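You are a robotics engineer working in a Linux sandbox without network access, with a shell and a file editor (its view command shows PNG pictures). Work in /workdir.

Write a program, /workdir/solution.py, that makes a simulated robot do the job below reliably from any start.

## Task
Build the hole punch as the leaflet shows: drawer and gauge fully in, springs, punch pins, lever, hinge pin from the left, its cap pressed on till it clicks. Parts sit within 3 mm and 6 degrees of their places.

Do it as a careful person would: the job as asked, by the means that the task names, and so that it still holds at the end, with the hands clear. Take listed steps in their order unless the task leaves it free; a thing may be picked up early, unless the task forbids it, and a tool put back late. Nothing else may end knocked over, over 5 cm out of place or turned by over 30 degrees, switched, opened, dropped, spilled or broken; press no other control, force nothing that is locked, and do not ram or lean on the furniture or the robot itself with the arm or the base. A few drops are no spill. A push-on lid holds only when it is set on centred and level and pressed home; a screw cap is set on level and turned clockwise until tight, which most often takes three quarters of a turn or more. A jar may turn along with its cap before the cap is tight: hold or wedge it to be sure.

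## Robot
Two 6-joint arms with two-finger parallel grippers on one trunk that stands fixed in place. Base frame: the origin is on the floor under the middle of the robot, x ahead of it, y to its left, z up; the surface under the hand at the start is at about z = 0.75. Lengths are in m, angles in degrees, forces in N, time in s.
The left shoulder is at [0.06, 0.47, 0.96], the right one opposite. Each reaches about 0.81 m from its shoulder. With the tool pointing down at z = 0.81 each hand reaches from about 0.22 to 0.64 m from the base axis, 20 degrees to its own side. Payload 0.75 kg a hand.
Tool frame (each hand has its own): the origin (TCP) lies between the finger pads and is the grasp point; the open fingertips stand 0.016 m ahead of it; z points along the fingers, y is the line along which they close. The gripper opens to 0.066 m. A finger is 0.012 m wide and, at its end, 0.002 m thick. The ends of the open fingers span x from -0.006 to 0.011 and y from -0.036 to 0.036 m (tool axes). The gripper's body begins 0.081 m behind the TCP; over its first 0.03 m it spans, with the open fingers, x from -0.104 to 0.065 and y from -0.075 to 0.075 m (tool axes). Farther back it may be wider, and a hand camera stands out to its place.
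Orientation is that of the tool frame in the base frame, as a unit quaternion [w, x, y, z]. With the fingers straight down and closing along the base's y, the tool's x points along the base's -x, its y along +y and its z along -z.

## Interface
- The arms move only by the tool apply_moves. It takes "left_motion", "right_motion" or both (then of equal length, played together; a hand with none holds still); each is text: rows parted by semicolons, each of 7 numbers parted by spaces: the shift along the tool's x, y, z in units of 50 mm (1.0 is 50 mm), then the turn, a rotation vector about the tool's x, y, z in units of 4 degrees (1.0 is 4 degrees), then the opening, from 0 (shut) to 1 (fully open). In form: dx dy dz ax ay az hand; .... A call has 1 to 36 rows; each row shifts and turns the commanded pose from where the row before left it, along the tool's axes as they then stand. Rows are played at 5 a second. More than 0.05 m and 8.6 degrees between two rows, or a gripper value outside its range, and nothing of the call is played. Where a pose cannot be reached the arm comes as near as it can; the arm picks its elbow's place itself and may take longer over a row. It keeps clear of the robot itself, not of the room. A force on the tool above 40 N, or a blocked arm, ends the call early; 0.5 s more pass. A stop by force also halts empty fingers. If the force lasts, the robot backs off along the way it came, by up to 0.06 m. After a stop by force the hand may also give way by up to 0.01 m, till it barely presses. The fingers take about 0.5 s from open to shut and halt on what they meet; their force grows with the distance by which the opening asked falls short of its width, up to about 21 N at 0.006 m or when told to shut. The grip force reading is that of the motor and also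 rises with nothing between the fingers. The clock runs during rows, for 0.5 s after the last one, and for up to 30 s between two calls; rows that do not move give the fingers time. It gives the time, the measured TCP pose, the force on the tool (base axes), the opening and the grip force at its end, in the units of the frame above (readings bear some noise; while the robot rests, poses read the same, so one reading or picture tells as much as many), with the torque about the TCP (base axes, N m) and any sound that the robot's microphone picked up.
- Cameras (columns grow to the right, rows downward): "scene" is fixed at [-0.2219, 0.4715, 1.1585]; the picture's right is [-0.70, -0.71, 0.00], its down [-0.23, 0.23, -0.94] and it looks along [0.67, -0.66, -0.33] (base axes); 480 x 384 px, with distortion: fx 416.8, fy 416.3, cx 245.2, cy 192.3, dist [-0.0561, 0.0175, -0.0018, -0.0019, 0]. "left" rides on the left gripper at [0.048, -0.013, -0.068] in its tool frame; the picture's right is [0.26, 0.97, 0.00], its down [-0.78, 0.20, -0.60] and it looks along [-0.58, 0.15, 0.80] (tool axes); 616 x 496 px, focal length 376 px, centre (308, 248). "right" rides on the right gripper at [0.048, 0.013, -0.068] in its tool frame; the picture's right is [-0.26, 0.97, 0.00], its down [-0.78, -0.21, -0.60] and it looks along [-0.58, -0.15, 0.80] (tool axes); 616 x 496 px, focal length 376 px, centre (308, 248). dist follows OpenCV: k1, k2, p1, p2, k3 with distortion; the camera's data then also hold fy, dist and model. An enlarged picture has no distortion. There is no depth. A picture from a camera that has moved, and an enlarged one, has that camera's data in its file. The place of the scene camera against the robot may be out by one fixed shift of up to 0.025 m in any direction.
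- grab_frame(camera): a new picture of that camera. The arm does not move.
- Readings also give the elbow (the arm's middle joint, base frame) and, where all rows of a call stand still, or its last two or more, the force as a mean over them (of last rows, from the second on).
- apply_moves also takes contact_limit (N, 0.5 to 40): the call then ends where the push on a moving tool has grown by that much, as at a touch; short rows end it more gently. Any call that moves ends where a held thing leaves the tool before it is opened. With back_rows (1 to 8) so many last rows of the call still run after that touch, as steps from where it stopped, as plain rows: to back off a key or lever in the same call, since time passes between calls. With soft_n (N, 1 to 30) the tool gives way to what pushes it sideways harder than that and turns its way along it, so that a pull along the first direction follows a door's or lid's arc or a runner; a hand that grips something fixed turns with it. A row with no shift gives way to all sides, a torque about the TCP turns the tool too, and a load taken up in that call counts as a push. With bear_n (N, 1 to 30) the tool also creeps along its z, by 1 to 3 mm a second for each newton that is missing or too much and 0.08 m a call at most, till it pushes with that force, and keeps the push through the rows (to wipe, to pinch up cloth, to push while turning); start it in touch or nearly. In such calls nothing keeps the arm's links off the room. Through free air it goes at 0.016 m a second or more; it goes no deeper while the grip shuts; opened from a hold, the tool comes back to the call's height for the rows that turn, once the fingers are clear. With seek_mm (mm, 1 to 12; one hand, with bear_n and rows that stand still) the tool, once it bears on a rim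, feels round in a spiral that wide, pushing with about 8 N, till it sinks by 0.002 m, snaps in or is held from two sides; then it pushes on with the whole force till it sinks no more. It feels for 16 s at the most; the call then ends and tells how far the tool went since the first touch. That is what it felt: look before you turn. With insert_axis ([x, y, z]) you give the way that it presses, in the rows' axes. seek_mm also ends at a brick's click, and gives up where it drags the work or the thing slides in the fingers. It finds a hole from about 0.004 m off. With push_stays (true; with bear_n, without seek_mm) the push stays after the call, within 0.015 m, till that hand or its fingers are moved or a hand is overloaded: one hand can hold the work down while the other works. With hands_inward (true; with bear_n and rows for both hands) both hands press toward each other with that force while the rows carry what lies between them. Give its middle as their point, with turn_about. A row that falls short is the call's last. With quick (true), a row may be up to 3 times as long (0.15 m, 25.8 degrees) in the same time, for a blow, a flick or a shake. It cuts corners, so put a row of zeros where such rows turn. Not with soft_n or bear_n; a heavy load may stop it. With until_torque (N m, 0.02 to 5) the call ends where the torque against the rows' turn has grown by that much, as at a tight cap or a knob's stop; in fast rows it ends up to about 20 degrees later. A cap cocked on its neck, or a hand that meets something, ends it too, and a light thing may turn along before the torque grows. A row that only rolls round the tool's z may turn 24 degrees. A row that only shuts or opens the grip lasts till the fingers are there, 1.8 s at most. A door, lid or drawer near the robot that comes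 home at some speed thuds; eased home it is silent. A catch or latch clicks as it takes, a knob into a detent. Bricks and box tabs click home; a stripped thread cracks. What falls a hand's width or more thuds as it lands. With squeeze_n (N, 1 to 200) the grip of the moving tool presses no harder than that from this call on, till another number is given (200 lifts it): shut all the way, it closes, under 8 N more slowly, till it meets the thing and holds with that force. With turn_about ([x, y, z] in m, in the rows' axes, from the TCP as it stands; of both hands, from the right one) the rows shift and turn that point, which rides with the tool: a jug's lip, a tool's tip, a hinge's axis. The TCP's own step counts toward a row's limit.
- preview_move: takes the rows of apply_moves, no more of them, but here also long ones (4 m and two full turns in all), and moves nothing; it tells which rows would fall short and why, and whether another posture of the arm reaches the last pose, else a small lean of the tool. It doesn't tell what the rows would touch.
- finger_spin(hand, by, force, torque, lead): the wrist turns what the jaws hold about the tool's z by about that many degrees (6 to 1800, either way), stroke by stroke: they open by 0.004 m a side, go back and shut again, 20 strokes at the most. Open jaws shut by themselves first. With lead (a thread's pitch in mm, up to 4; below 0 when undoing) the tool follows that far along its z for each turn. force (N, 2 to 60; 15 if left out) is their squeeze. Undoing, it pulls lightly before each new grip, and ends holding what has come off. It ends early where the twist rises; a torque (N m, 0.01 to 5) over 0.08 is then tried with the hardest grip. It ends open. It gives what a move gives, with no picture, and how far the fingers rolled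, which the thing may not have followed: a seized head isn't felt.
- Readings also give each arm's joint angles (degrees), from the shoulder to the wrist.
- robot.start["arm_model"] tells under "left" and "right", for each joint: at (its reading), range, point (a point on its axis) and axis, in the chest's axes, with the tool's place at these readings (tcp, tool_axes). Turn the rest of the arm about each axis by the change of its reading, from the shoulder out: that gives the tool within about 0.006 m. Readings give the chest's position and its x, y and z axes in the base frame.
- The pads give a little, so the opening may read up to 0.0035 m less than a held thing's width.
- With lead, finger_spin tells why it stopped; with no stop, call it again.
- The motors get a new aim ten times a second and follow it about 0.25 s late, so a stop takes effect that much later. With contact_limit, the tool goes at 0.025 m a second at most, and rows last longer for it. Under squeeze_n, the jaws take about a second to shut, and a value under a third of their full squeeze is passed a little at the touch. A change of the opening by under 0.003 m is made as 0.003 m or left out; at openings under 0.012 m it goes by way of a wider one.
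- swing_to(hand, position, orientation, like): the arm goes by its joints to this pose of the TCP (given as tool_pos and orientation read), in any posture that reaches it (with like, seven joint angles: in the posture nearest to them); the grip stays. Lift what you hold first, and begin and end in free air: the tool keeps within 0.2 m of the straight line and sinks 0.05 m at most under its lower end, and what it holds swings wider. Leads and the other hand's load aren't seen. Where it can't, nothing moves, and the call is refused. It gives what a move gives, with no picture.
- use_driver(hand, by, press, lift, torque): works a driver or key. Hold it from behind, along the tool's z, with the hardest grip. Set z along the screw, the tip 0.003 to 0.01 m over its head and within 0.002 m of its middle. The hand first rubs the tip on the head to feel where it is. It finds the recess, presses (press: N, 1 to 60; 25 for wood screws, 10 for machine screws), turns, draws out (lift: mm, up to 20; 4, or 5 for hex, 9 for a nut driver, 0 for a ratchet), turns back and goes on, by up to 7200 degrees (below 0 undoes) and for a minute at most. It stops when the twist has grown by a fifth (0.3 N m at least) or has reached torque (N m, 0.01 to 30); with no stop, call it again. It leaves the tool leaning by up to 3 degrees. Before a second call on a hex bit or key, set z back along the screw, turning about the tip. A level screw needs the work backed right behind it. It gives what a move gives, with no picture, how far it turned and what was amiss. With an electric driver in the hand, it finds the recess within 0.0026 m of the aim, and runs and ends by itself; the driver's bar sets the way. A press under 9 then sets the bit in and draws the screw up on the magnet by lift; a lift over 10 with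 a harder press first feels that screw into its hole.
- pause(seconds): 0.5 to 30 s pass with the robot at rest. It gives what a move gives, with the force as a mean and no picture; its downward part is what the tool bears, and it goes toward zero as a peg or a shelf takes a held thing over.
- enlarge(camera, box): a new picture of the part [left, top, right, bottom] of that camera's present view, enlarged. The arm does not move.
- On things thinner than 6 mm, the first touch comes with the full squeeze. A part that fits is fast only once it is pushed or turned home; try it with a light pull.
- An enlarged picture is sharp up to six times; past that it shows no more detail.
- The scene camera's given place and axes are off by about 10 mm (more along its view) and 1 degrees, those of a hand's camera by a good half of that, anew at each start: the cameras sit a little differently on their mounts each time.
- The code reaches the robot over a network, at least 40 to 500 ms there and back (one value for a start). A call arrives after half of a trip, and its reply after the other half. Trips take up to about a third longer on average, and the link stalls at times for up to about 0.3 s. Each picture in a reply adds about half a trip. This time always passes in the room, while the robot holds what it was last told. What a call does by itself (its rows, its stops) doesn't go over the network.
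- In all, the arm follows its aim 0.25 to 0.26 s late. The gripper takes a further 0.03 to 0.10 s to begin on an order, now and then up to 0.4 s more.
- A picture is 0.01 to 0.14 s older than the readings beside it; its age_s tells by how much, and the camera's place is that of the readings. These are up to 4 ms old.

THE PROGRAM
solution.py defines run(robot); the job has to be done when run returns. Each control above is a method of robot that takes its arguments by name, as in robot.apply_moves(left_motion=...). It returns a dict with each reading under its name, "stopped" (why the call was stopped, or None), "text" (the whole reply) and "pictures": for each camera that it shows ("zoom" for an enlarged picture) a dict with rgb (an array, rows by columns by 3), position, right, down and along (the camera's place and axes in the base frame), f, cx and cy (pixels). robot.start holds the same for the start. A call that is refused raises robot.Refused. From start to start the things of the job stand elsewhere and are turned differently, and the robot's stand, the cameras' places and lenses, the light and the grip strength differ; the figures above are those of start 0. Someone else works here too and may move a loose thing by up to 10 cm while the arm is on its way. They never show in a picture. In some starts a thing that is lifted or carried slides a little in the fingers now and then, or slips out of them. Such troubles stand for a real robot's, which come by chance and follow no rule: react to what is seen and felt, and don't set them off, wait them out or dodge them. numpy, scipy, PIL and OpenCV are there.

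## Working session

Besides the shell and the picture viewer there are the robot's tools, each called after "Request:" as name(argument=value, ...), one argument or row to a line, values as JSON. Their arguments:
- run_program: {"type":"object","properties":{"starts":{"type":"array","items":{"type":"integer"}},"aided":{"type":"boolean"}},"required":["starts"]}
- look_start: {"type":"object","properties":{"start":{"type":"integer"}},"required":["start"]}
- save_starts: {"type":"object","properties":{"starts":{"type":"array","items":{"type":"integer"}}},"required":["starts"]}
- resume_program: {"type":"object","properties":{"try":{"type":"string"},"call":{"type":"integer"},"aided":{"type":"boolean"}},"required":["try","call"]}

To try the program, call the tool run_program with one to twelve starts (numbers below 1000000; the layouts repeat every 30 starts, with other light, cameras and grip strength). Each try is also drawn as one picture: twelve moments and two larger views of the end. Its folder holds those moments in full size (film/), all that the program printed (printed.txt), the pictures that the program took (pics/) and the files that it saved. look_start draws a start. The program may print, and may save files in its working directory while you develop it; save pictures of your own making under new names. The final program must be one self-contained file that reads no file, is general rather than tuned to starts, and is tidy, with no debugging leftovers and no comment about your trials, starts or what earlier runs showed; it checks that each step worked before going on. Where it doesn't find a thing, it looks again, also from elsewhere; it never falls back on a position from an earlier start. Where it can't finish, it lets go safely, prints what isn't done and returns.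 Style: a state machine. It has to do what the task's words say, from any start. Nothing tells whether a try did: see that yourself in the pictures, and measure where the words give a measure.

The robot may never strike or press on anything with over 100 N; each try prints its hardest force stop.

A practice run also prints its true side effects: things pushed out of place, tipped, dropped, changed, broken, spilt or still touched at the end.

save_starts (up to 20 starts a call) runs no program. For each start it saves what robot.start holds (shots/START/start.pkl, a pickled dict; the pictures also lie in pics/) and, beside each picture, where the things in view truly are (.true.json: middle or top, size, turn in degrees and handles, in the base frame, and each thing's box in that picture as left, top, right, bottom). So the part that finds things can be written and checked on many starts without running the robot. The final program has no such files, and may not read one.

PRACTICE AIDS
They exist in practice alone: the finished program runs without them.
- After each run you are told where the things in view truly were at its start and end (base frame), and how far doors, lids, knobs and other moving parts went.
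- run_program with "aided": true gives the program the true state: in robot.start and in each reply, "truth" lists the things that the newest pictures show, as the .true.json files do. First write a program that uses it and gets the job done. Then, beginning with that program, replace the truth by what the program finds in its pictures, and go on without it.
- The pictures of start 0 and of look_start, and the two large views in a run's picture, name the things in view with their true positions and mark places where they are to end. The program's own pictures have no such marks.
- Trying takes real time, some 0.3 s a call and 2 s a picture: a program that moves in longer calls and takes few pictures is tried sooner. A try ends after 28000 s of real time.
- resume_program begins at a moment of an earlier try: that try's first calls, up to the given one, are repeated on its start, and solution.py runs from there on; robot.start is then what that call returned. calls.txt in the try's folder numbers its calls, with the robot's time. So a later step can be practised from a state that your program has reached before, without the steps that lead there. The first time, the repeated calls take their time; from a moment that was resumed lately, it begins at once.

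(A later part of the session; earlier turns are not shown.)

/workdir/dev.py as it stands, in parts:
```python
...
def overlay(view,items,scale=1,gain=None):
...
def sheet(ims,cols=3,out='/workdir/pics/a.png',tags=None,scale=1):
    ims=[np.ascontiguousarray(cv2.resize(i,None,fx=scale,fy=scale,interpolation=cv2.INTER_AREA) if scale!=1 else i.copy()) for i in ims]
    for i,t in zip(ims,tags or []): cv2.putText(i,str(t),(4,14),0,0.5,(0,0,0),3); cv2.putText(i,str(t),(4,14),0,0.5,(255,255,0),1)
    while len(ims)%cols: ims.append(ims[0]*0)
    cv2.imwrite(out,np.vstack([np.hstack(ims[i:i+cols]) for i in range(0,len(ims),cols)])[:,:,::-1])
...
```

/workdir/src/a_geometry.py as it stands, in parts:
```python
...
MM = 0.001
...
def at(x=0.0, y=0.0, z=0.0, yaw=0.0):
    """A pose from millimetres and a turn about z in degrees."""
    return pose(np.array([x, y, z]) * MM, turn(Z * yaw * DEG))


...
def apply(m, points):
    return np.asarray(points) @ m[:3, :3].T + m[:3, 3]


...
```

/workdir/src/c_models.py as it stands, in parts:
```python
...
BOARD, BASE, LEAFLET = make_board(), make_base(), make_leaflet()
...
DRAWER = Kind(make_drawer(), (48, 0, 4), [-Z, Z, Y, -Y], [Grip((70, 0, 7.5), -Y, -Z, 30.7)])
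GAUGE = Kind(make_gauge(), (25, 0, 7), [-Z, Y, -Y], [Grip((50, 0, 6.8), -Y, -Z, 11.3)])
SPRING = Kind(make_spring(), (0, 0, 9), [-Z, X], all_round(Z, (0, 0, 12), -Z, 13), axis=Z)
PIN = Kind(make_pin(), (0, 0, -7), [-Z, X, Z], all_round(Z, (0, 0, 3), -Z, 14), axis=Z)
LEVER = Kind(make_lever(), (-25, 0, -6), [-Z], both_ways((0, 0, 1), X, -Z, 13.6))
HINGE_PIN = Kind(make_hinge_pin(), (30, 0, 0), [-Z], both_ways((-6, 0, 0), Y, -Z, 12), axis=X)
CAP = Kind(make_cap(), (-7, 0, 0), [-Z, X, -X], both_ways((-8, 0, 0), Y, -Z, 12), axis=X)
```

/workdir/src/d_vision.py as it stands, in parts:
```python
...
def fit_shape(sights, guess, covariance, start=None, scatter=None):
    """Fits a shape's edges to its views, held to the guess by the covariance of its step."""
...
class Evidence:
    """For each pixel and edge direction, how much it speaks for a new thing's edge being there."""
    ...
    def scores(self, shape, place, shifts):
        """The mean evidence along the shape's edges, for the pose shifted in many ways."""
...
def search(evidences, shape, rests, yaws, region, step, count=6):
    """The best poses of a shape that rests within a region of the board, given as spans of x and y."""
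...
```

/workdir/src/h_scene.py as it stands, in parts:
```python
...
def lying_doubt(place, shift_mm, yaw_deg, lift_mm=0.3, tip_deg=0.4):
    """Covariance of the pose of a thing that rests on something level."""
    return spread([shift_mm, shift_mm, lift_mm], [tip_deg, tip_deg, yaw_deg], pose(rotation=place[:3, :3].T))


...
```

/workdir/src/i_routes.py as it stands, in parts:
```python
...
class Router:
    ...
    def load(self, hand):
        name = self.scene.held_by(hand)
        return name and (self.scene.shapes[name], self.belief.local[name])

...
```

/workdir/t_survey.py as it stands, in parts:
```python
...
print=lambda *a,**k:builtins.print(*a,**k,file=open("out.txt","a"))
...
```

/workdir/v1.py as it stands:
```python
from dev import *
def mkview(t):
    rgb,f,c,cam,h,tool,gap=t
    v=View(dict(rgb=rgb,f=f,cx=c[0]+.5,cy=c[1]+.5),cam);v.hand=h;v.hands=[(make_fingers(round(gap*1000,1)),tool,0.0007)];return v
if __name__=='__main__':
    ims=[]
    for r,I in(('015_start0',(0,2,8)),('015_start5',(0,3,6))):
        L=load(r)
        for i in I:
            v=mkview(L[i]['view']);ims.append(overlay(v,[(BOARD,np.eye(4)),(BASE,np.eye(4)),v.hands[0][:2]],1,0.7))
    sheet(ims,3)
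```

View /workdir/pics/a.png

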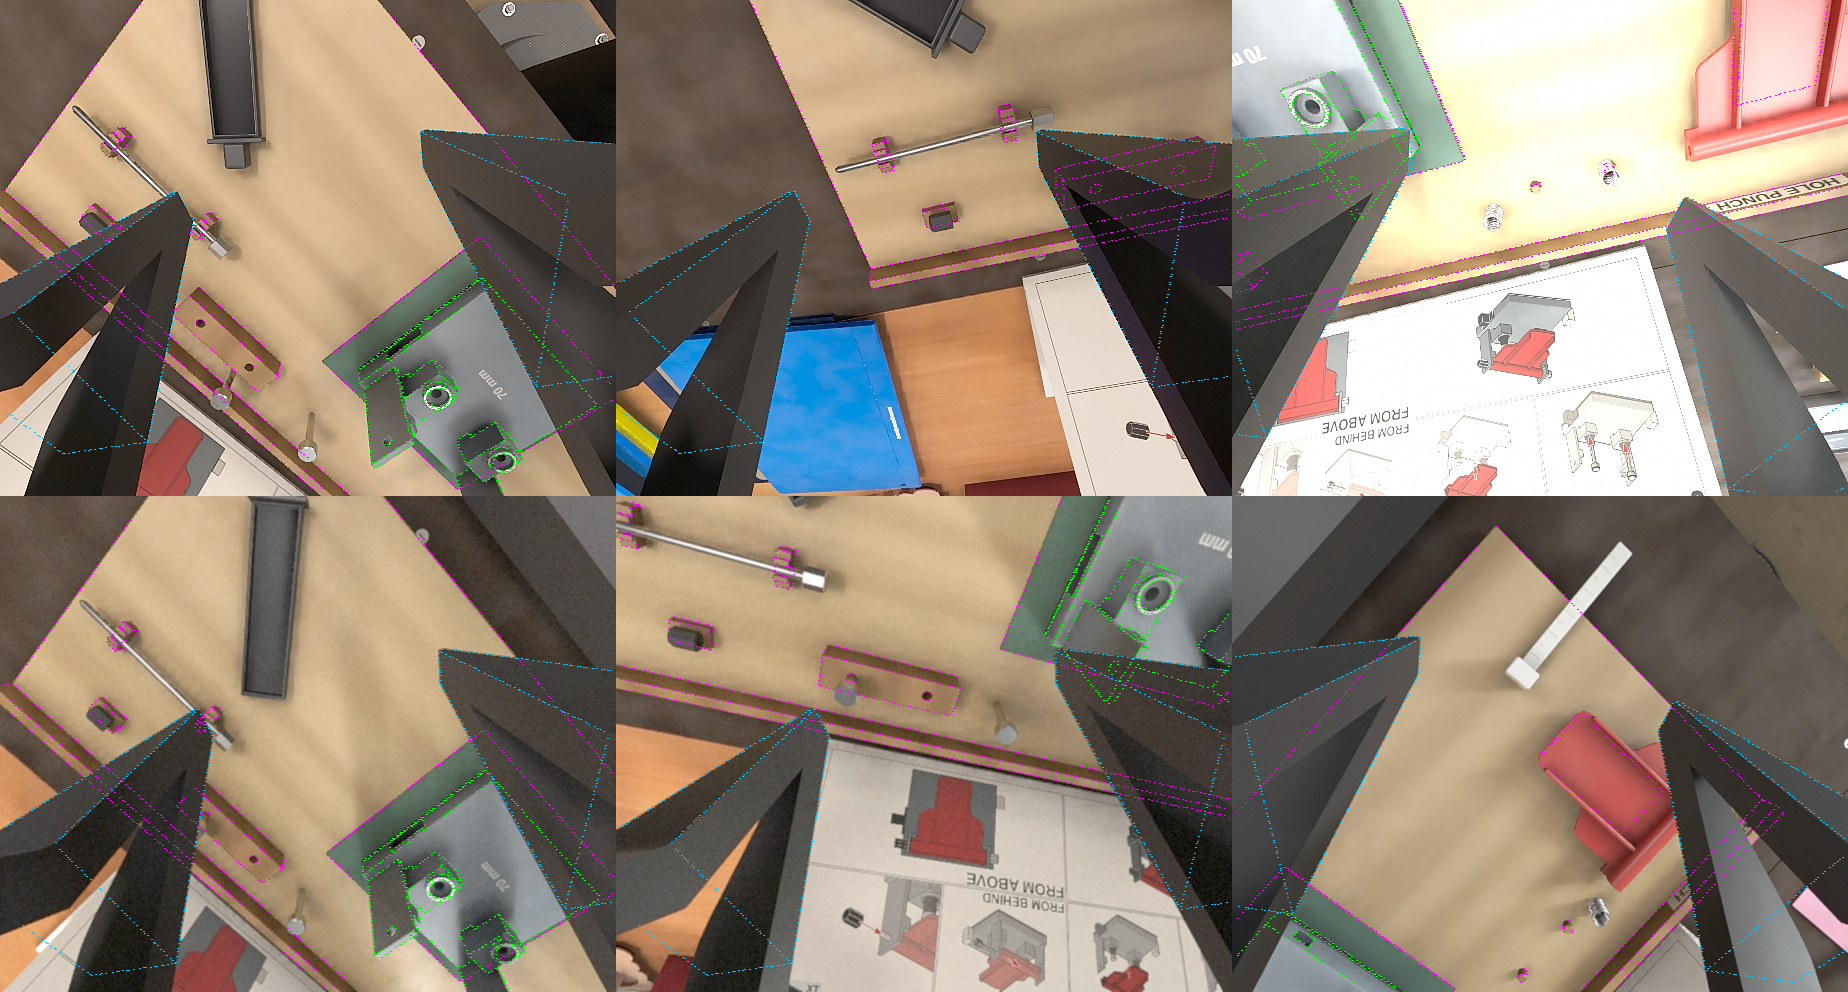

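Request:
run_program(
  starts=[2,6,11,18,8],
)

```text
start 2: the program ran to its end; ended at 83 s after 42 calls; force stops 0; side effects: none; picture: runs/016_start2/film.png
truly, at the start (base frame, m): chip drawer middle [0.382, -0.209, 0.771], turned -61.0 degrees; paper gauge middle [0.356, 0.392, 0.775], turned -115.0 degrees; return spring middle [0.543, 0.136, 0.771], turned 50.0 degrees; punch pin middle [0.562, -0.056, 0.783], turned 58.0 degrees; return spring middle [0.565, 0.197, 0.771], turned -53.0 degrees; punch pin middle [0.515, -0.09, 0.783], turned -55.0 degrees; punch lever middle [0.479, 0.325, 0.779], turned -90.0 degrees; hinge pin middle [0.485, -0.216, 0.774], turned 0.0 degrees; pin cap middle [0.54, -0.228, 0.774], turned -157.0 degrees; punch base middle [0.425, 0.05, 0.806], turned -90.0 degrees; punch parts board middle [0.445, 0.05, 0.765], turned -90.0 degrees; stationery drawer middle [0.414, 0.1, 0.637], slid to 0.0 (shut 0.0, open 0.27)
truly, at the end (base frame, m): chip drawer middle [0.382, -0.209, 0.771], turned -61.0 degrees; paper gauge middle [0.356, 0.392, 0.775], turned -115.0 degrees; return spring middle [0.543, 0.136, 0.771], turned 50.0 degrees; punch pin middle [0.562, -0.056, 0.783], turned 58.0 degrees; return spring middle [0.565, 0.197, 0.771], turned -53.0 degrees; punch pin middle [0.515, -0.09, 0.783], turned -55.0 degrees; punch lever middle [0.479, 0.325, 0.779], turned -90.0 degrees; hinge pin middle [0.485, -0.216, 0.774], turned 0.0 degrees; pin cap middle [0.54, -0.228, 0.774], turned -157.0 degrees; punch base middle [0.425, 0.05, 0.806], turned -90.0 degrees
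truly, parts that move: stationery drawer slides from 0 (shut) to 270 (open) mm: 0 at the start, 0 to 0 on the way, 0 at the end

start 6: the program ran to its end; ended at 74 s after 42 calls; force stops 0; side effects: none; picture: runs/016_start6/film.png
truly, at the start (base frame, m): chip drawer middle [0.342, -0.466, 0.768], turned 121.0 degrees; paper gauge middle [0.293, 0.163, 0.773], turned -90.0 degrees; return spring middle [0.519, 0.039, 0.771], turned -169.0 degrees; punch pin middle [0.501, -0.177, 0.783], turned 103.0 degrees; return spring middle [0.48, 0.075, 0.771], turned -90.0 degrees; punch pin middle [0.47, -0.216, 0.783], turned 66.0 degrees; punch lever middle [0.429, 0.175, 0.779], turned -90.0 degrees; hinge pin middle [0.435, -0.366, 0.774], turned 0.0 degrees; pin cap middle [0.49, -0.378, 0.774], turned -157.0 degrees; punch base middle [0.375, -0.1, 0.806], turned -90.0 degrees; punch parts board middle [0.395, -0.1, 0.765], turned -90.0 degrees; punch leaflet middle [0.663, -0.131, 0.883], turned -85.0 degrees
truly, at the end (base frame, m): chip drawer middle [0.342, -0.466, 0.768], turned 121.0 degrees; paper gauge middle [0.293, 0.163, 0.773], turned -90.0 degrees; return spring middle [0.519, 0.039, 0.771], turned -169.0 degrees; punch pin middle [0.501, -0.177, 0.783], turned 103.0 degrees; return spring middle [0.48, 0.075, 0.771], turned -90.0 degrees; punch pin middle [0.47, -0.216, 0.783], turned 66.0 degrees; punch lever middle [0.429, 0.175, 0.779], turned -90.0 degrees; hinge pin middle [0.435, -0.366, 0.774], turned 0.0 degrees; pin cap middle [0.49, -0.378, 0.774], turned -157.0 degrees; punch base middle [0.375, -0.1, 0.806], turned -90.0 degrees; punch parts board middle [0.395, -0.1, 0.765], turned -90.0 degrees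; index card middle [0.66, 0.27, 0.751], turned -87.0 degrees
truly, parts that move: stationery drawer slides from 0 (shut) to 270 (open) mm: 0 at the start, 0 to 0 on the way, 0 at the end

start 11: the program ran to its end; ended at 86 s after 42 calls; force stops 0; side effects: none; picture: runs/016_start11/film.png
truly, at the start (base frame, m): chip drawer middle [0.286, -0.41, 0.769], turned -51.0 degrees; paper gauge middle [0.284, 0.192, 0.773], turned -70.0 degrees; return spring middle [0.449, 0.017, 0.771], turned 168.0 degrees; punch pin middle [0.411, -0.103, 0.783], turned 169.0 degrees; return spring middle [0.447, 0.119, 0.771], turned -7.0 degrees; punch pin middle [0.466, -0.224, 0.783], turned 12.0 degrees; punch lever middle [0.379, 0.225, 0.779], turned -90.0 degrees; hinge pin middle [0.384, -0.316, 0.774], turned 0.0 degrees; pin cap middle [0.44, -0.328, 0.774], turned -157.0 degrees; punch base middle [0.325, -0.05, 0.806], turned -90.0 degrees; punch parts board middle [0.345, -0.05, 0.765], turned -90.0 degrees; punch leaflet middle [0.601, -0.036, 0.883], turned -90.0 degrees; index card middle [0.61, 0.32, 0.751], turned -87.0 degrees
truly, at the end (base frame, m): chip drawer middle [0.286, -0.41, 0.769], turned -51.0 degrees; paper gauge middle [0.284, 0.192, 0.773], turned -70.0 degrees; return spring middle [0.449, 0.017, 0.771], turned 168.0 degrees; punch pin middle [0.411, -0.103, 0.783], turned 169.0 degrees; return spring middle [0.447, 0.119, 0.771], turned -7.0 degrees; punch pin middle [0.466, -0.224, 0.783], turned 12.0 degrees; punch lever middle [0.379, 0.225, 0.779], turned -90.0 degrees; hinge pin middle [0.384, -0.316, 0.774], turned 0.0 degrees; pin cap middle [0.44, -0.328, 0.774], turned -157.0 degrees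; index card middle [0.61, 0.32, 0.751], turned -87.0 degrees; punch base middle [0.325, -0.05, 0.806], turned -90.0 degrees; punch parts board middle [0.345, -0.05, 0.765], turned -90.0 degrees

start 18: the program ran to its end; ended at 73 s after 42 calls; force stops 0; side effects: none; picture: runs/016_start18/film.png
truly, at the start (base frame, m): chip drawer middle [0.361, -0.147, 0.771], turned 79.0 degrees; paper gauge middle [0.371, 0.407, 0.771], turned -62.0 degrees; return spring middle [0.559, 0.168, 0.771], turned -90.0 degrees; punch pin middle [0.532, -0.02, 0.783], turned 156.0 degrees; return spring middle [0.561, 0.224, 0.771], turned -123.0 degrees; punch pin middle [0.517, -0.118, 0.777], turned 133.0 degrees; punch lever middle [0.479, 0.325, 0.779], turned -90.0 degrees; hinge pin middle [0.484, -0.216, 0.774], turned 0.0 degrees; pin cap middle [0.54, -0.228, 0.774], turned -157.0 degrees; punch base middle [0.425, 0.05, 0.806], turned -90.0 degrees; punch parts board middle [0.445, 0.05, 0.765], turned -90.0 degrees; stationery drawer middle [0.414, 0.1, 0.637], slid to 0.0 (shut 0.0, open 0.27); punch leaflet middle [0.704, 0.062, 0.883], turned -88.0 degrees
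truly, at the end (base frame, m): chip drawer middle [0.361, -0.147, 0.771], turned 79.0 degrees; paper gauge middle [0.371, 0.407, 0.771], turned -62.0 degrees; return spring middle [0.559, 0.168, 0.771], turned -90.0 degrees; punch pin middle [0.532, -0.02, 0.783], turned 156.0 degrees; return spring middle [0.561, 0.224, 0.771], turned -123.0 degrees; punch pin middle [0.517, -0.118, 0.777], turned 133.0 degrees; punch lever middle [0.479, 0.325, 0.779], turned -90.0 degrees; hinge pin middle [0.484, -0.216, 0.774], turned 0.0 degrees; pin cap middle [0.54, -0.228, 0.774], turned -157.0 degrees; punch base middle [0.425, 0.05, 0.806], turned -90.0 degrees
truly, parts that move: stationery drawer slides from 0 (shut) to 270 (open) mm: 0 at the start, 0 to 0 on the way, 0 at the end

start 8: the program ran to its end; ended at 77 s after 42 calls; force stops 0; side effects: none; picture: runs/016_start8/film.png
truly, at the start (base frame, m): chip drawer middle [0.292, -0.329, 0.771], turned 149.0 degrees; paper gauge middle [0.24, 0.25, 0.773], turned -91.0 degrees; return spring middle [0.417, -0.002, 0.771], turned 5.0 degrees; punch pin middle [0.453, -0.169, 0.783], turned -89.0 degrees; return spring middle [0.445, 0.061, 0.771], turned 61.0 degrees; punch pin middle [0.437, -0.275, 0.783], turned -90.0 degrees; punch lever middle [0.379, 0.175, 0.779], turned -90.0 degrees; hinge pin middle [0.384, -0.366, 0.774], turned 0.0 degrees; pin cap middle [0.44, -0.378, 0.774], turned -157.0 degrees; punch base middle [0.325, -0.1, 0.806], turned -90.0 degrees; punch parts board middle [0.345, -0.1, 0.765], turned -90.0 degrees; punch leaflet middle [0.603, -0.123, 0.883], turned -92.0 degrees; index card middle [0.61, 0.27, 0.751], turned -87.0 degrees
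truly, at the end (base frame, m): chip drawer middle [0.292, -0.329, 0.771], turned 149.0 degrees; paper gauge middle [0.24, 0.25, 0.773], turned -91.0 degrees; return spring middle [0.417, -0.002, 0.771], turned 5.0 degrees; punch pin middle [0.453, -0.169, 0.783], turned -89.0 degrees; return spring middle [0.445, 0.061, 0.771], turned 61.0 degrees; punch pin middle [0.437, -0.275, 0.783], turned -90.0 degrees; punch lever middle [0.379, 0.175, 0.779], turned -90.0 degrees; hinge pin middle [0.384, -0.366, 0.774], turned 0.0 degrees; pin cap middle [0.44, -0.378, 0.774], turned -157.0 degrees; punch base middle [0.325, -0.1, 0.806], turned -90.0 degrees; punch parts board middle [0.345, -0.1, 0.765], turned -90.0 degrees; punch leaflet middle [0.603, -0.123, 0.883], turned -92.0 degrees
truly, parts that move: white-clipped folder cover turns from 0 (shut) to 182 (open) degrees: -0 at the start, -0 to -0 on the way, -0 at the end; manila folder cover turns from 0 (shut) to 182 (open) degrees: -0 at the start, -0 to -0 on the way, -0 at the end
```

```bash
cd /workdir; cat > s1.py <<'E'
from v1 import *
def truth(s):
    T={}
    for c in('scene','left','right'):
        for t in json.load(open(f'/workdir/shots/{s%30}/pics/000_{c}.true.json'))['things']: T[t['name']+str(t.get('centre'))]=t
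    b=np.array([t for t in T.values() if t['name']=='punch base'][0]['centre']);b[2]=0.762
    return [(t['name'],np.array(t['centre'])-b,t.get('tilt')) for t in T.values()]
if __name__=='__main__':
  L=(-0.15,0.15),(0.06,0.42);Rr=(-0.15,0.15),(-0.42,-0.06)
  for r in sorted(glob.glob('runs/01[56]_*')):
    r=r[5:];V=[mkview(l['view']) for l in load(r)];T=truth(int(r.split('start')[1]));known=[(BOARD,np.eye(4)),(BASE,np.eye(4))];print(r)
    for nm,K,rests,yaws,reg,step,n in[('punch lever',LEVER,[at(0,0,19)],range(0,360,6),L,3,1),('chip drawer',DRAWER,DRAWER.rests[:1],range(0,360,4),Rr,3,1),('paper gauge',GAUGE,GAUGE.rests[:1],range(0,360,4),L,3,1),
          ('hinge pin',HINGE_PIN,[at(0,0,12.3)],range(0,360,3),Rr,3,1),('return spring',SPRING,SPRING.rests[:1],[0],L,1.5,2),('punch pin',PIN,PIN.rests[:1],[0],(Rr[0],(-0.4,0)),1.5,2),('pin cap',CAP,[at(0,0,12)],range(0,360,15),Rr,1.5,1)]:
        t0=time.time();W=[v for v in V if (v.hand=='left')==(reg is L)]
        for v in W: v.screens=v.hands+[(a,b,0) for a,b in known]
        E=[Evidence(v,known,3 if step>2 else 2) for v in W];E1=[Evidence(v,known,1) for v in W];t1=time.time()
        C=search(E,K.shape,rests,yaws,reg,step*MM,6);t2=time.time();out=[]
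        for sc,pl in C:
            edge=K.shape.radius>0.05
            f=fit_shape([(v,K.shape) for v in W],pl,lying_doubt(pl,3,4,4 if edge else 0.5,6 if edge else 1.5))
            s1=[e.scores(K.shape,f.pose,np.zeros((1,3)))[0] for e in E1]
            err=min([np.linalg.norm(apply(f.pose,K.shape.middle)-c) for a,c,_ in T if a==nm]+[9])*1000
            out.append((sum(s1),sc,f.support,err,f.pose,(np.abs(s1)>0.02).sum()))
        out.sort(key=lambda o:-o[0]);print(f'  {nm:14s} {t1-t0:.1f} {t2-t1:.1f} {time.time()-t2:.1f}s',' | '.join(f'{a:.2f}/{k} ({b:.2f}) s{c:.2f} e{d:.0f}' for a,b,c,d,_,k in out[:4]))
        known+=[(K.shape,o[4]) for o in out[:n]]
E
python3 s1.py
```

```text
015_start0
  punch lever    0.7 5.4 0.7s 1.10/4 (0.34) s0.59 e2 | 1.06/4 (1.16) s0.60 e2 | 0.72/4 (0.45) s0.57 e2 | 0.38/4 (0.32) s0.47 e18
  chip drawer    0.7 7.4 0.6s 1.05/3 (0.70) s0.80 e2 | 0.77/3 (0.59) s0.80 e16 | 0.47/3 (0.48) s0.47 e21 | 0.44/3 (0.56) s0.53 e5
  paper gauge    0.8 6.3 0.3s 0.73/2 (0.73) s0.81 e1 | 0.64/3 (0.58) s0.59 e12 | 0.07/3 (0.46) s0.56 e234 | 0.00/3 (0.56) s0.46 e193
  hinge pin      0.7 9.0 0.6s 1.08/4 (1.16) s0.73 e3 | 1.07/4 (0.87) s0.72 e5 | 0.99/4 (0.67) s0.71 e20 | 0.98/4 (0.75) s0.63 e13
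  return spring  0.7 0.3 0.2s 1.02/3 (1.71) s0.66 e1 | 0.55/4 (1.60) s0.60 e1 | -0.21/3 (0.24) s0.63 e103 | -0.34/4 (0.20) s0.54 e144
  punch pin      0.8 0.3 0.2s 1.43/3 (1.78) s0.85 e0 | 0.68/3 (1.03) s0.76 e1 | -0.09/2 (0.42) s0.58 e174 | -0.12/2 (0.28) s0.35 e12
  pin cap        0.7 5.1 0.2s 1.74/4 (2.00) s0.88 e0 | 1.71/4 (2.01) s0.91 e1 | 0.65/3 (0.93) s0.90 e117 | 0.59/3 (0.91) s0.79 e117
015_start5
  punch lever    0.6 5.1 0.6s 1.11/4 (0.97) s0.60 e3 | 1.10/4 (0.26) s0.60 e3 | 0.85/4 (0.27) s0.55 e1 | 0.11/5 (0.22) s0.39 e106
  chip drawer    0.6 7.3 0.7s 1.18/4 (0.85) s0.70 e1 | 0.87/4 (0.67) s0.53 e16 | 0.65/4 (0.43) s0.37 e19 | 0.06/4 (0.52) s0.74 e236
  paper gauge    0.7 6.0 0.4s 0.86/3 (0.75) s0.95 e1 | 0.31/4 (0.43) s0.49 e199 | 0.07/4 (0.50) s0.48 e243 | 0.04/3 (0.51) s0.49 e262
  hinge pin      0.7 8.7 0.5s 1.00/4 (1.02) s0.63 e4 | 0.91/4 (0.96) s0.55 e12 | 0.89/4 (1.04) s0.59 e12 | 0.88/4 (1.36) s0.59 e4
  return spring  0.7 0.2 0.1s 1.03/3 (1.51) s0.81 e0 | 0.82/5 (1.77) s0.59 e1 | -0.06/3 (0.34) s0.36 e12 | -0.08/1 (0.14) s0.00 e184
  punch pin      0.7 0.2 0.2s 1.52/4 (1.94) s0.73 e0 | 1.46/4 (0.47) s0.72 e1 | 0.18/4 (0.52) s0.62 e0 | 0.01/0 (0.19) s0.59 e223
  pin cap        0.8 4.9 0.2s 1.70/4 (2.11) s0.84 e1 | 1.66/4 (2.04) s0.86 e1 | 0.37/4 (0.69) s0.49 e91 | 0.33/5 (0.66) s0.45 e91
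016_start11
  punch lever    0.6 4.9 0.6s 1.09/4 (0.27) s0.54 e2 | 1.05/4 (1.12) s0.54 e2 | 0.61/4 (0.41) s0.48 e4 | 0.24/4 (0.33) s0.35 e37
  chip drawer    0.6 6.9 0.5s 0.67/2 (0.57) s0.67 e3 | 0.25/4 (0.68) s0.56 e329 | 0.21/3 (0.67) s0.56 e309 | -0.19/3 (0.70) s0.69 e318
  paper gauge    0.7 6.1 0.3s 1.42/3 (1.00) s0.94 e1 | 1.11/3 (0.82) s0.64 e11 | 0.93/3 (0.76) s0.65 e1 | 0.76/3 (0.62) s0.55 e25
  hinge pin      0.7 8.9 0.5s 1.15/4 (1.03) s0.69 e4 | 1.12/4 (1.32) s0.69 e4 | 1.04/4 (0.80) s0.66 e21 | 1.04/4 (1.02) s0.68 e11
  return spring  0.7 0.2 0.2s 1.12/4 (2.25) s0.66 e1 | 0.68/3 (1.51) s0.67 e1 | -0.02/2 (0.26) s0.47 e207 | -0.22/4 (0.38) s0.52 e10
  punch pin      0.7 0.3 0.2s 1.56/4 (1.75) s0.87 e0 | 0.98/4 (1.66) s0.77 e1 | -0.10/3 (0.08) s0.28 e19 | -0.17/4 (0.19) s0.40 e12
  pin cap        0.8 5.0 0.2s 1.76/4 (2.06) s0.87 e1 | 1.69/4 (1.99) s0.87 e1 | 0.58/5 (1.01) s0.54 e94 | 0.55/5 (0.95) s0.57 e91
016_start18
  punch lever    0.6 5.1 0.6s 1.05/4 (1.03) s0.61 e4 | 1.01/4 (0.24) s0.60 e4 | 0.91/4 (0.40) s0.58 e1 | -0.05/2 (0.30) s0.37 e40
  chip drawer    0.6 7.1 0.6s 1.18/3 (0.90) s0.71 e0 | 1.05/3 (0.76) s0.67 e13 | 0.38/5 (0.84) s0.68 e243 | 0.29/5 (0.63) s0.70 e249
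  paper gauge    0.6 5.9 0.4s 0.13/3 (0.45) s0.54 e227 | 0.03/1 (0.56) s0.35 e243 | 0.01/1 (0.55) s0.44 e242 | -0.05/3 (0.49) s0.40 e243
  hinge pin      0.7 8.6 0.6s 0.92/4 (0.97) s0.64 e4 | 0.84/4 (1.25) s0.58 e2 | 0.84/4 (0.93) s0.61 e12 | 0.83/4 (0.79) s0.55 e12
  return spring  0.7 0.2 0.2s 1.36/5 (2.29) s0.74 e0 | 1.14/4 (1.95) s0.75 e1 | 0.12/1 (0.26) s0.51 e313 | 0.01/3 (0.76) s0.44 e11
  punch pin      0.7 0.2 0.2s 1.22/3 (0.20) s0.79 e0 | 1.20/3 (1.55) s0.80 e0 | -0.09/2 (0.10) s0.43 e143 | -0.10/5 (0.53) s0.31 e13
  pin cap        0.8 5.0 0.2s 1.47/3 (1.69) s0.90 e1 | 1.41/3 (1.68) s0.85 e1 | 0.52/5 (1.19) s0.54 e94 | 0.50/5 (1.13) s0.44 e94
016_start2
  punch lever    0.6 5.0 0.6s 0.96/4 (0.99) s0.59 e3 | 0.94/4 (0.28) s0.58 e2 | 0.80/4 (0.40) s0.56 e1 | 0.14/3 (0.24) s0.41 e48
  chip drawer    0.6 6.9 0.6s 1.09/2 (0.85) s0.77 e0 | 0.94/3 (0.72) s0.67 e15 | 0.31/5 (0.72) s0.55 e230 | -0.17/5 (0.77) s0.72 e230
  paper gauge    0.6 5.9 0.3s 0.09/2 (0.42) s0.55 e231 | -0.02/2 (0.44) s0.52 e268 | -0.02/0 (0.47) s0.48 e258 | -0.09/2 (0.42) s0.68 e232
  hinge pin      0.7 9.1 0.6s 1.15/4 (1.16) s0.72 e4 | 1.10/4 (0.91) s0.71 e5 | 1.01/4 (0.85) s0.73 e12 | 0.69/5 (0.82) s0.71 e151
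  return spring  0.7 0.2 0.1s 1.03/4 (1.74) s0.74 e0 | 0.79/3 (1.38) s0.68 e1 | 0.05/2 (0.68) s0.45 e13 | 0.04/1 (0.25) s0.38 e299
  punch pin      0.7 0.3 0.2s 1.28/4 (1.82) s0.75 e0 | 0.55/2 (0.92) s0.80 e1 | -0.22/3 (0.18) s0.28 e178 | -0.29/3 (0.18) s0.41 e184
  pin cap        0.8 4.9 0.2s 1.70/4 (1.98) s0.85 e1 | 1.64/4 (2.00) s0.87 e1 | 0.74/5 (0.97) s0.58 e91 | 0.50/5 (1.03) s0.61 e94
016_start6
  punch lever    0.6 5.3 0.6s 1.28/4 (0.95) s0.60 e10 | 0.36/4 (0.30) s0.41 e10 | 0.24/4 (0.35) s0.38 e6 | 0.12/3 (0.32) s0.38 e76
  chip drawer    0.6 7.0 0.5s 0.78/3 (0.55) s0.62 e1 | 0.49/3 (0.47) s0.46 e23 | 0.46/3 (0.39) s0.53 e11 | 0.45/3 (0.42) s0.46 e20
  paper gauge    0.6 6.3 0.4s 1.12/2 (0.80) s0.85 e9 | 0.91/2 (0.65) s0.66 e6 | 0.46/3 (0.61) s0.45 e148 | 0.08/4 (0.68) s0.42 e239
  hinge pin      0.7 9.0 0.6s 0.70/4 (0.98) s0.52 e4 | 0.69/4 (1.37) s0.51 e3 | 0.64/4 (1.03) s0.47 e12 | 0.48/4 (0.79) s0.39 e11
  return spring  0.7 0.2 0.2s 0.46/4 (1.36) s0.59 e8 | 0.07/1 (0.17) s0.31 e230 | -0.00/2 (0.39) s0.58 e178 | -0.05/2 (1.14) s0.46 e6
  punch pin      0.7 0.3 0.2s 1.00/5 (1.47) s0.69 e1 | 0.86/3 (1.18) s0.73 e0 | -0.04/1 (0.09) s0.32 e243 | -0.04/1 (0.08) s0.16 e250
  pin cap        0.8 5.1 0.2s 1.43/3 (1.74) s0.86 e0 | 1.42/3 (1.70) s0.89 e1 | 0.28/4 (1.08) s0.43 e94 | 0.28/5 (0.77) s0.43 e91
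016_start8
  punch lever    0.7 5.3 0.6s 1.04/4 (0.34) s0.61 e3 | 1.03/4 (0.96) s0.62 e3 | 0.32/4 (0.28) s0.42 e4 | 0.13/2 (0.23) s0.38 e36
  chip drawer    0.7 7.3 0.6s 0.90/3 (0.92) s0.71 e1 | 0.75/4 (0.69) s0.61 e15 | 0.33/4 (0.69) s0.61 e233 | 0.29/5 (0.75) s0.55 e226
  paper gauge    0.7 5.9 0.4s 0.01/3 (0.44) s0.37 e207 | -0.11/2 (0.55) s0.39 e204 | -0.31/4 (0.44) s0.30 e275 | -0.42/5 (0.46) s0.39 e293
  hinge pin      0.7 9.2 0.6s 0.80/4 (0.93) s0.63 e3 | 0.66/4 (1.27) s0.61 e3 | 0.10/3 (0.85) s0.46 e156 | -0.32/5 (0.94) s0.63 e163
  return spring  0.7 0.2 0.1s 1.15/4 (2.10) s0.67 e0 | 0.77/5 (1.90) s0.61 e1 | 0.14/1 (0.17) s0.61 e310 | -0.13/2 (0.18) s0.51 e180
  punch pin      0.8 0.3 0.2s 1.47/4 (0.34) s0.84 e1 | 1.46/4 (1.77) s0.84 e0 | 0.48/4 (0.82) s0.69 e0 | -0.26/4 (0.10) s0.45 e144
  pin cap        0.8 5.1 0.2s 1.55/3 (1.68) s0.86 e1 | 1.52/3 (1.69) s0.89 e1 | 0.52/5 (0.87) s0.55 e91 | 0.45/5 (1.09) s0.57 e91
```

```bash
cd /workdir; sed 's/np.float64//g' runs/016_start6/out.txt; grep -h fingers runs/016*/out.txt; cat > v2.py <<'E'
from v1 import *
ims=[]
for r,I in(('016_start6',(5,7,9)),('016_start2',(6,)),('016_start18',(6,)),('016_start8',(6,))):
    L=load(r)
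    for i in I:
        v=mkview(L[i]['view']);ims.append(overlay(v,[(BOARD,np.eye(4)),(BASE,np.eye(4)),v.hands[0][:2]],1,0.7))
sheet(ims,3,scale=0.85)
E
python3 v2.py
```

```text
right board True 0.8943634399999999
True fingers True [-1.708  1.621 -4.44  -0.26   0.405 -0.191]
{None: ((0.84), 490), 'base': ((0.54), 390)} [-0.3  5.7  1.1  0.1 -0.5 -0.2] [2.9 6.4 2.8 0.4 0.8 0.5]
True {None: ((0.82), 490), 'base': ((0.26), 9)} [-1.1 -0.9 -0.5 -0.   0.1 -0. ] [1.6 1.5 1.1 0.3 0.3 0.3]
True {None: ((0.81), 329), 'base': (0.0, 0)} [-0.3  0.2  0.1  0.1 -0.1 -0.1] [1.5 1.6 1.2 0.4 0.3 0.3]
True {None: ((0.83), 490), 'base': ((0.65), 249)} [ 0.1  0.7 -0.   0.1  0.  -0. ] [1.2 1.2 1.  0.3 0.3 0.3]
True {None: ((0.8), 490), 'base': ((0.67), 424)} [-0.  -0.4  0.9 -0.5  0.3  0.2] [1.2 1.3 1.1 0.3 0.3 0.3]
offsets [ 0.1  0.3 -0.7  1.1 -1.8  2.6]
left board True 3.165075767
True fingers True [-4.138 -2.459  1.158  0.116  0.915  0.028]
{None: ((0.63), 490), 'base': ((0.17), 76)} [ 0.5  2.1 -2.9 -0.4 -0.1 -0.3] [1.6 2.2 1.6 0.4 0.5 0.4]
True {None: ((0.67), 462), 'base': (0.0, 0)} [ 0.9  2.   0.5 -0.2  0.3  0.1] [1.2 1.8 1.3 0.3 0.3 0.3]
True {None: ((0.58), 264), 'base': (0.0, 0)} [-0.6 -1.4 -0.8  0.3  0.1  0.3] [1.4 1.5 1.1 0.3 0.3 0.3]
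True {None: ((0.62), 448), 'base': ((0.3), 180)} [ 0.5 -1.8 -1.5  0.6 -0.2 -0.2] [1.7 2.  1.3 0.3 0.3 0.3]
True {None: ((0.8), 490), 'base': ((0.79), 405)} [ 1.3 -0.3  2.8  0.7 -0.1  0. ] [1.3 1.3 1.1 0.3 0.3 0.3]
offsets [ 1.9 -1.9 -0.3 -6.5  1.3  3. ]
board at [ 0.379 -0.103  0.762] base [0. 0. 0.] 4.890901541
True fingers True [ 3.276 -3.516  4.946  0.999  0.404 -0.25 ]
True fingers False [ 0.455 -0.029 -0.848  0.068 -0.039 -0.06 ]
True fingers True [-6.324 -0.597  3.364  0.439  0.008 -0.167]
True fingers True [ 5.07   1.368  3.211  0.224  0.346 -0.284]
True fingers False [ 0.073 -0.625  0.585 -0.102 -0.092 -0.072]
True fingers True [ 3.958  5.239 -9.822  0.131 -0.432 -0.13 ]
True fingers True [-1.708  1.621 -4.44  -0.26   0.405 -0.191]
True fingers True [-4.138 -2.459  1.158  0.116  0.915  0.028]
True fingers True [-1.863 -2.908 -1.218  0.824 -0.689  0.008]
True fingers True [2.064 0.627 4.747 0.661 0.047 0.365]
```

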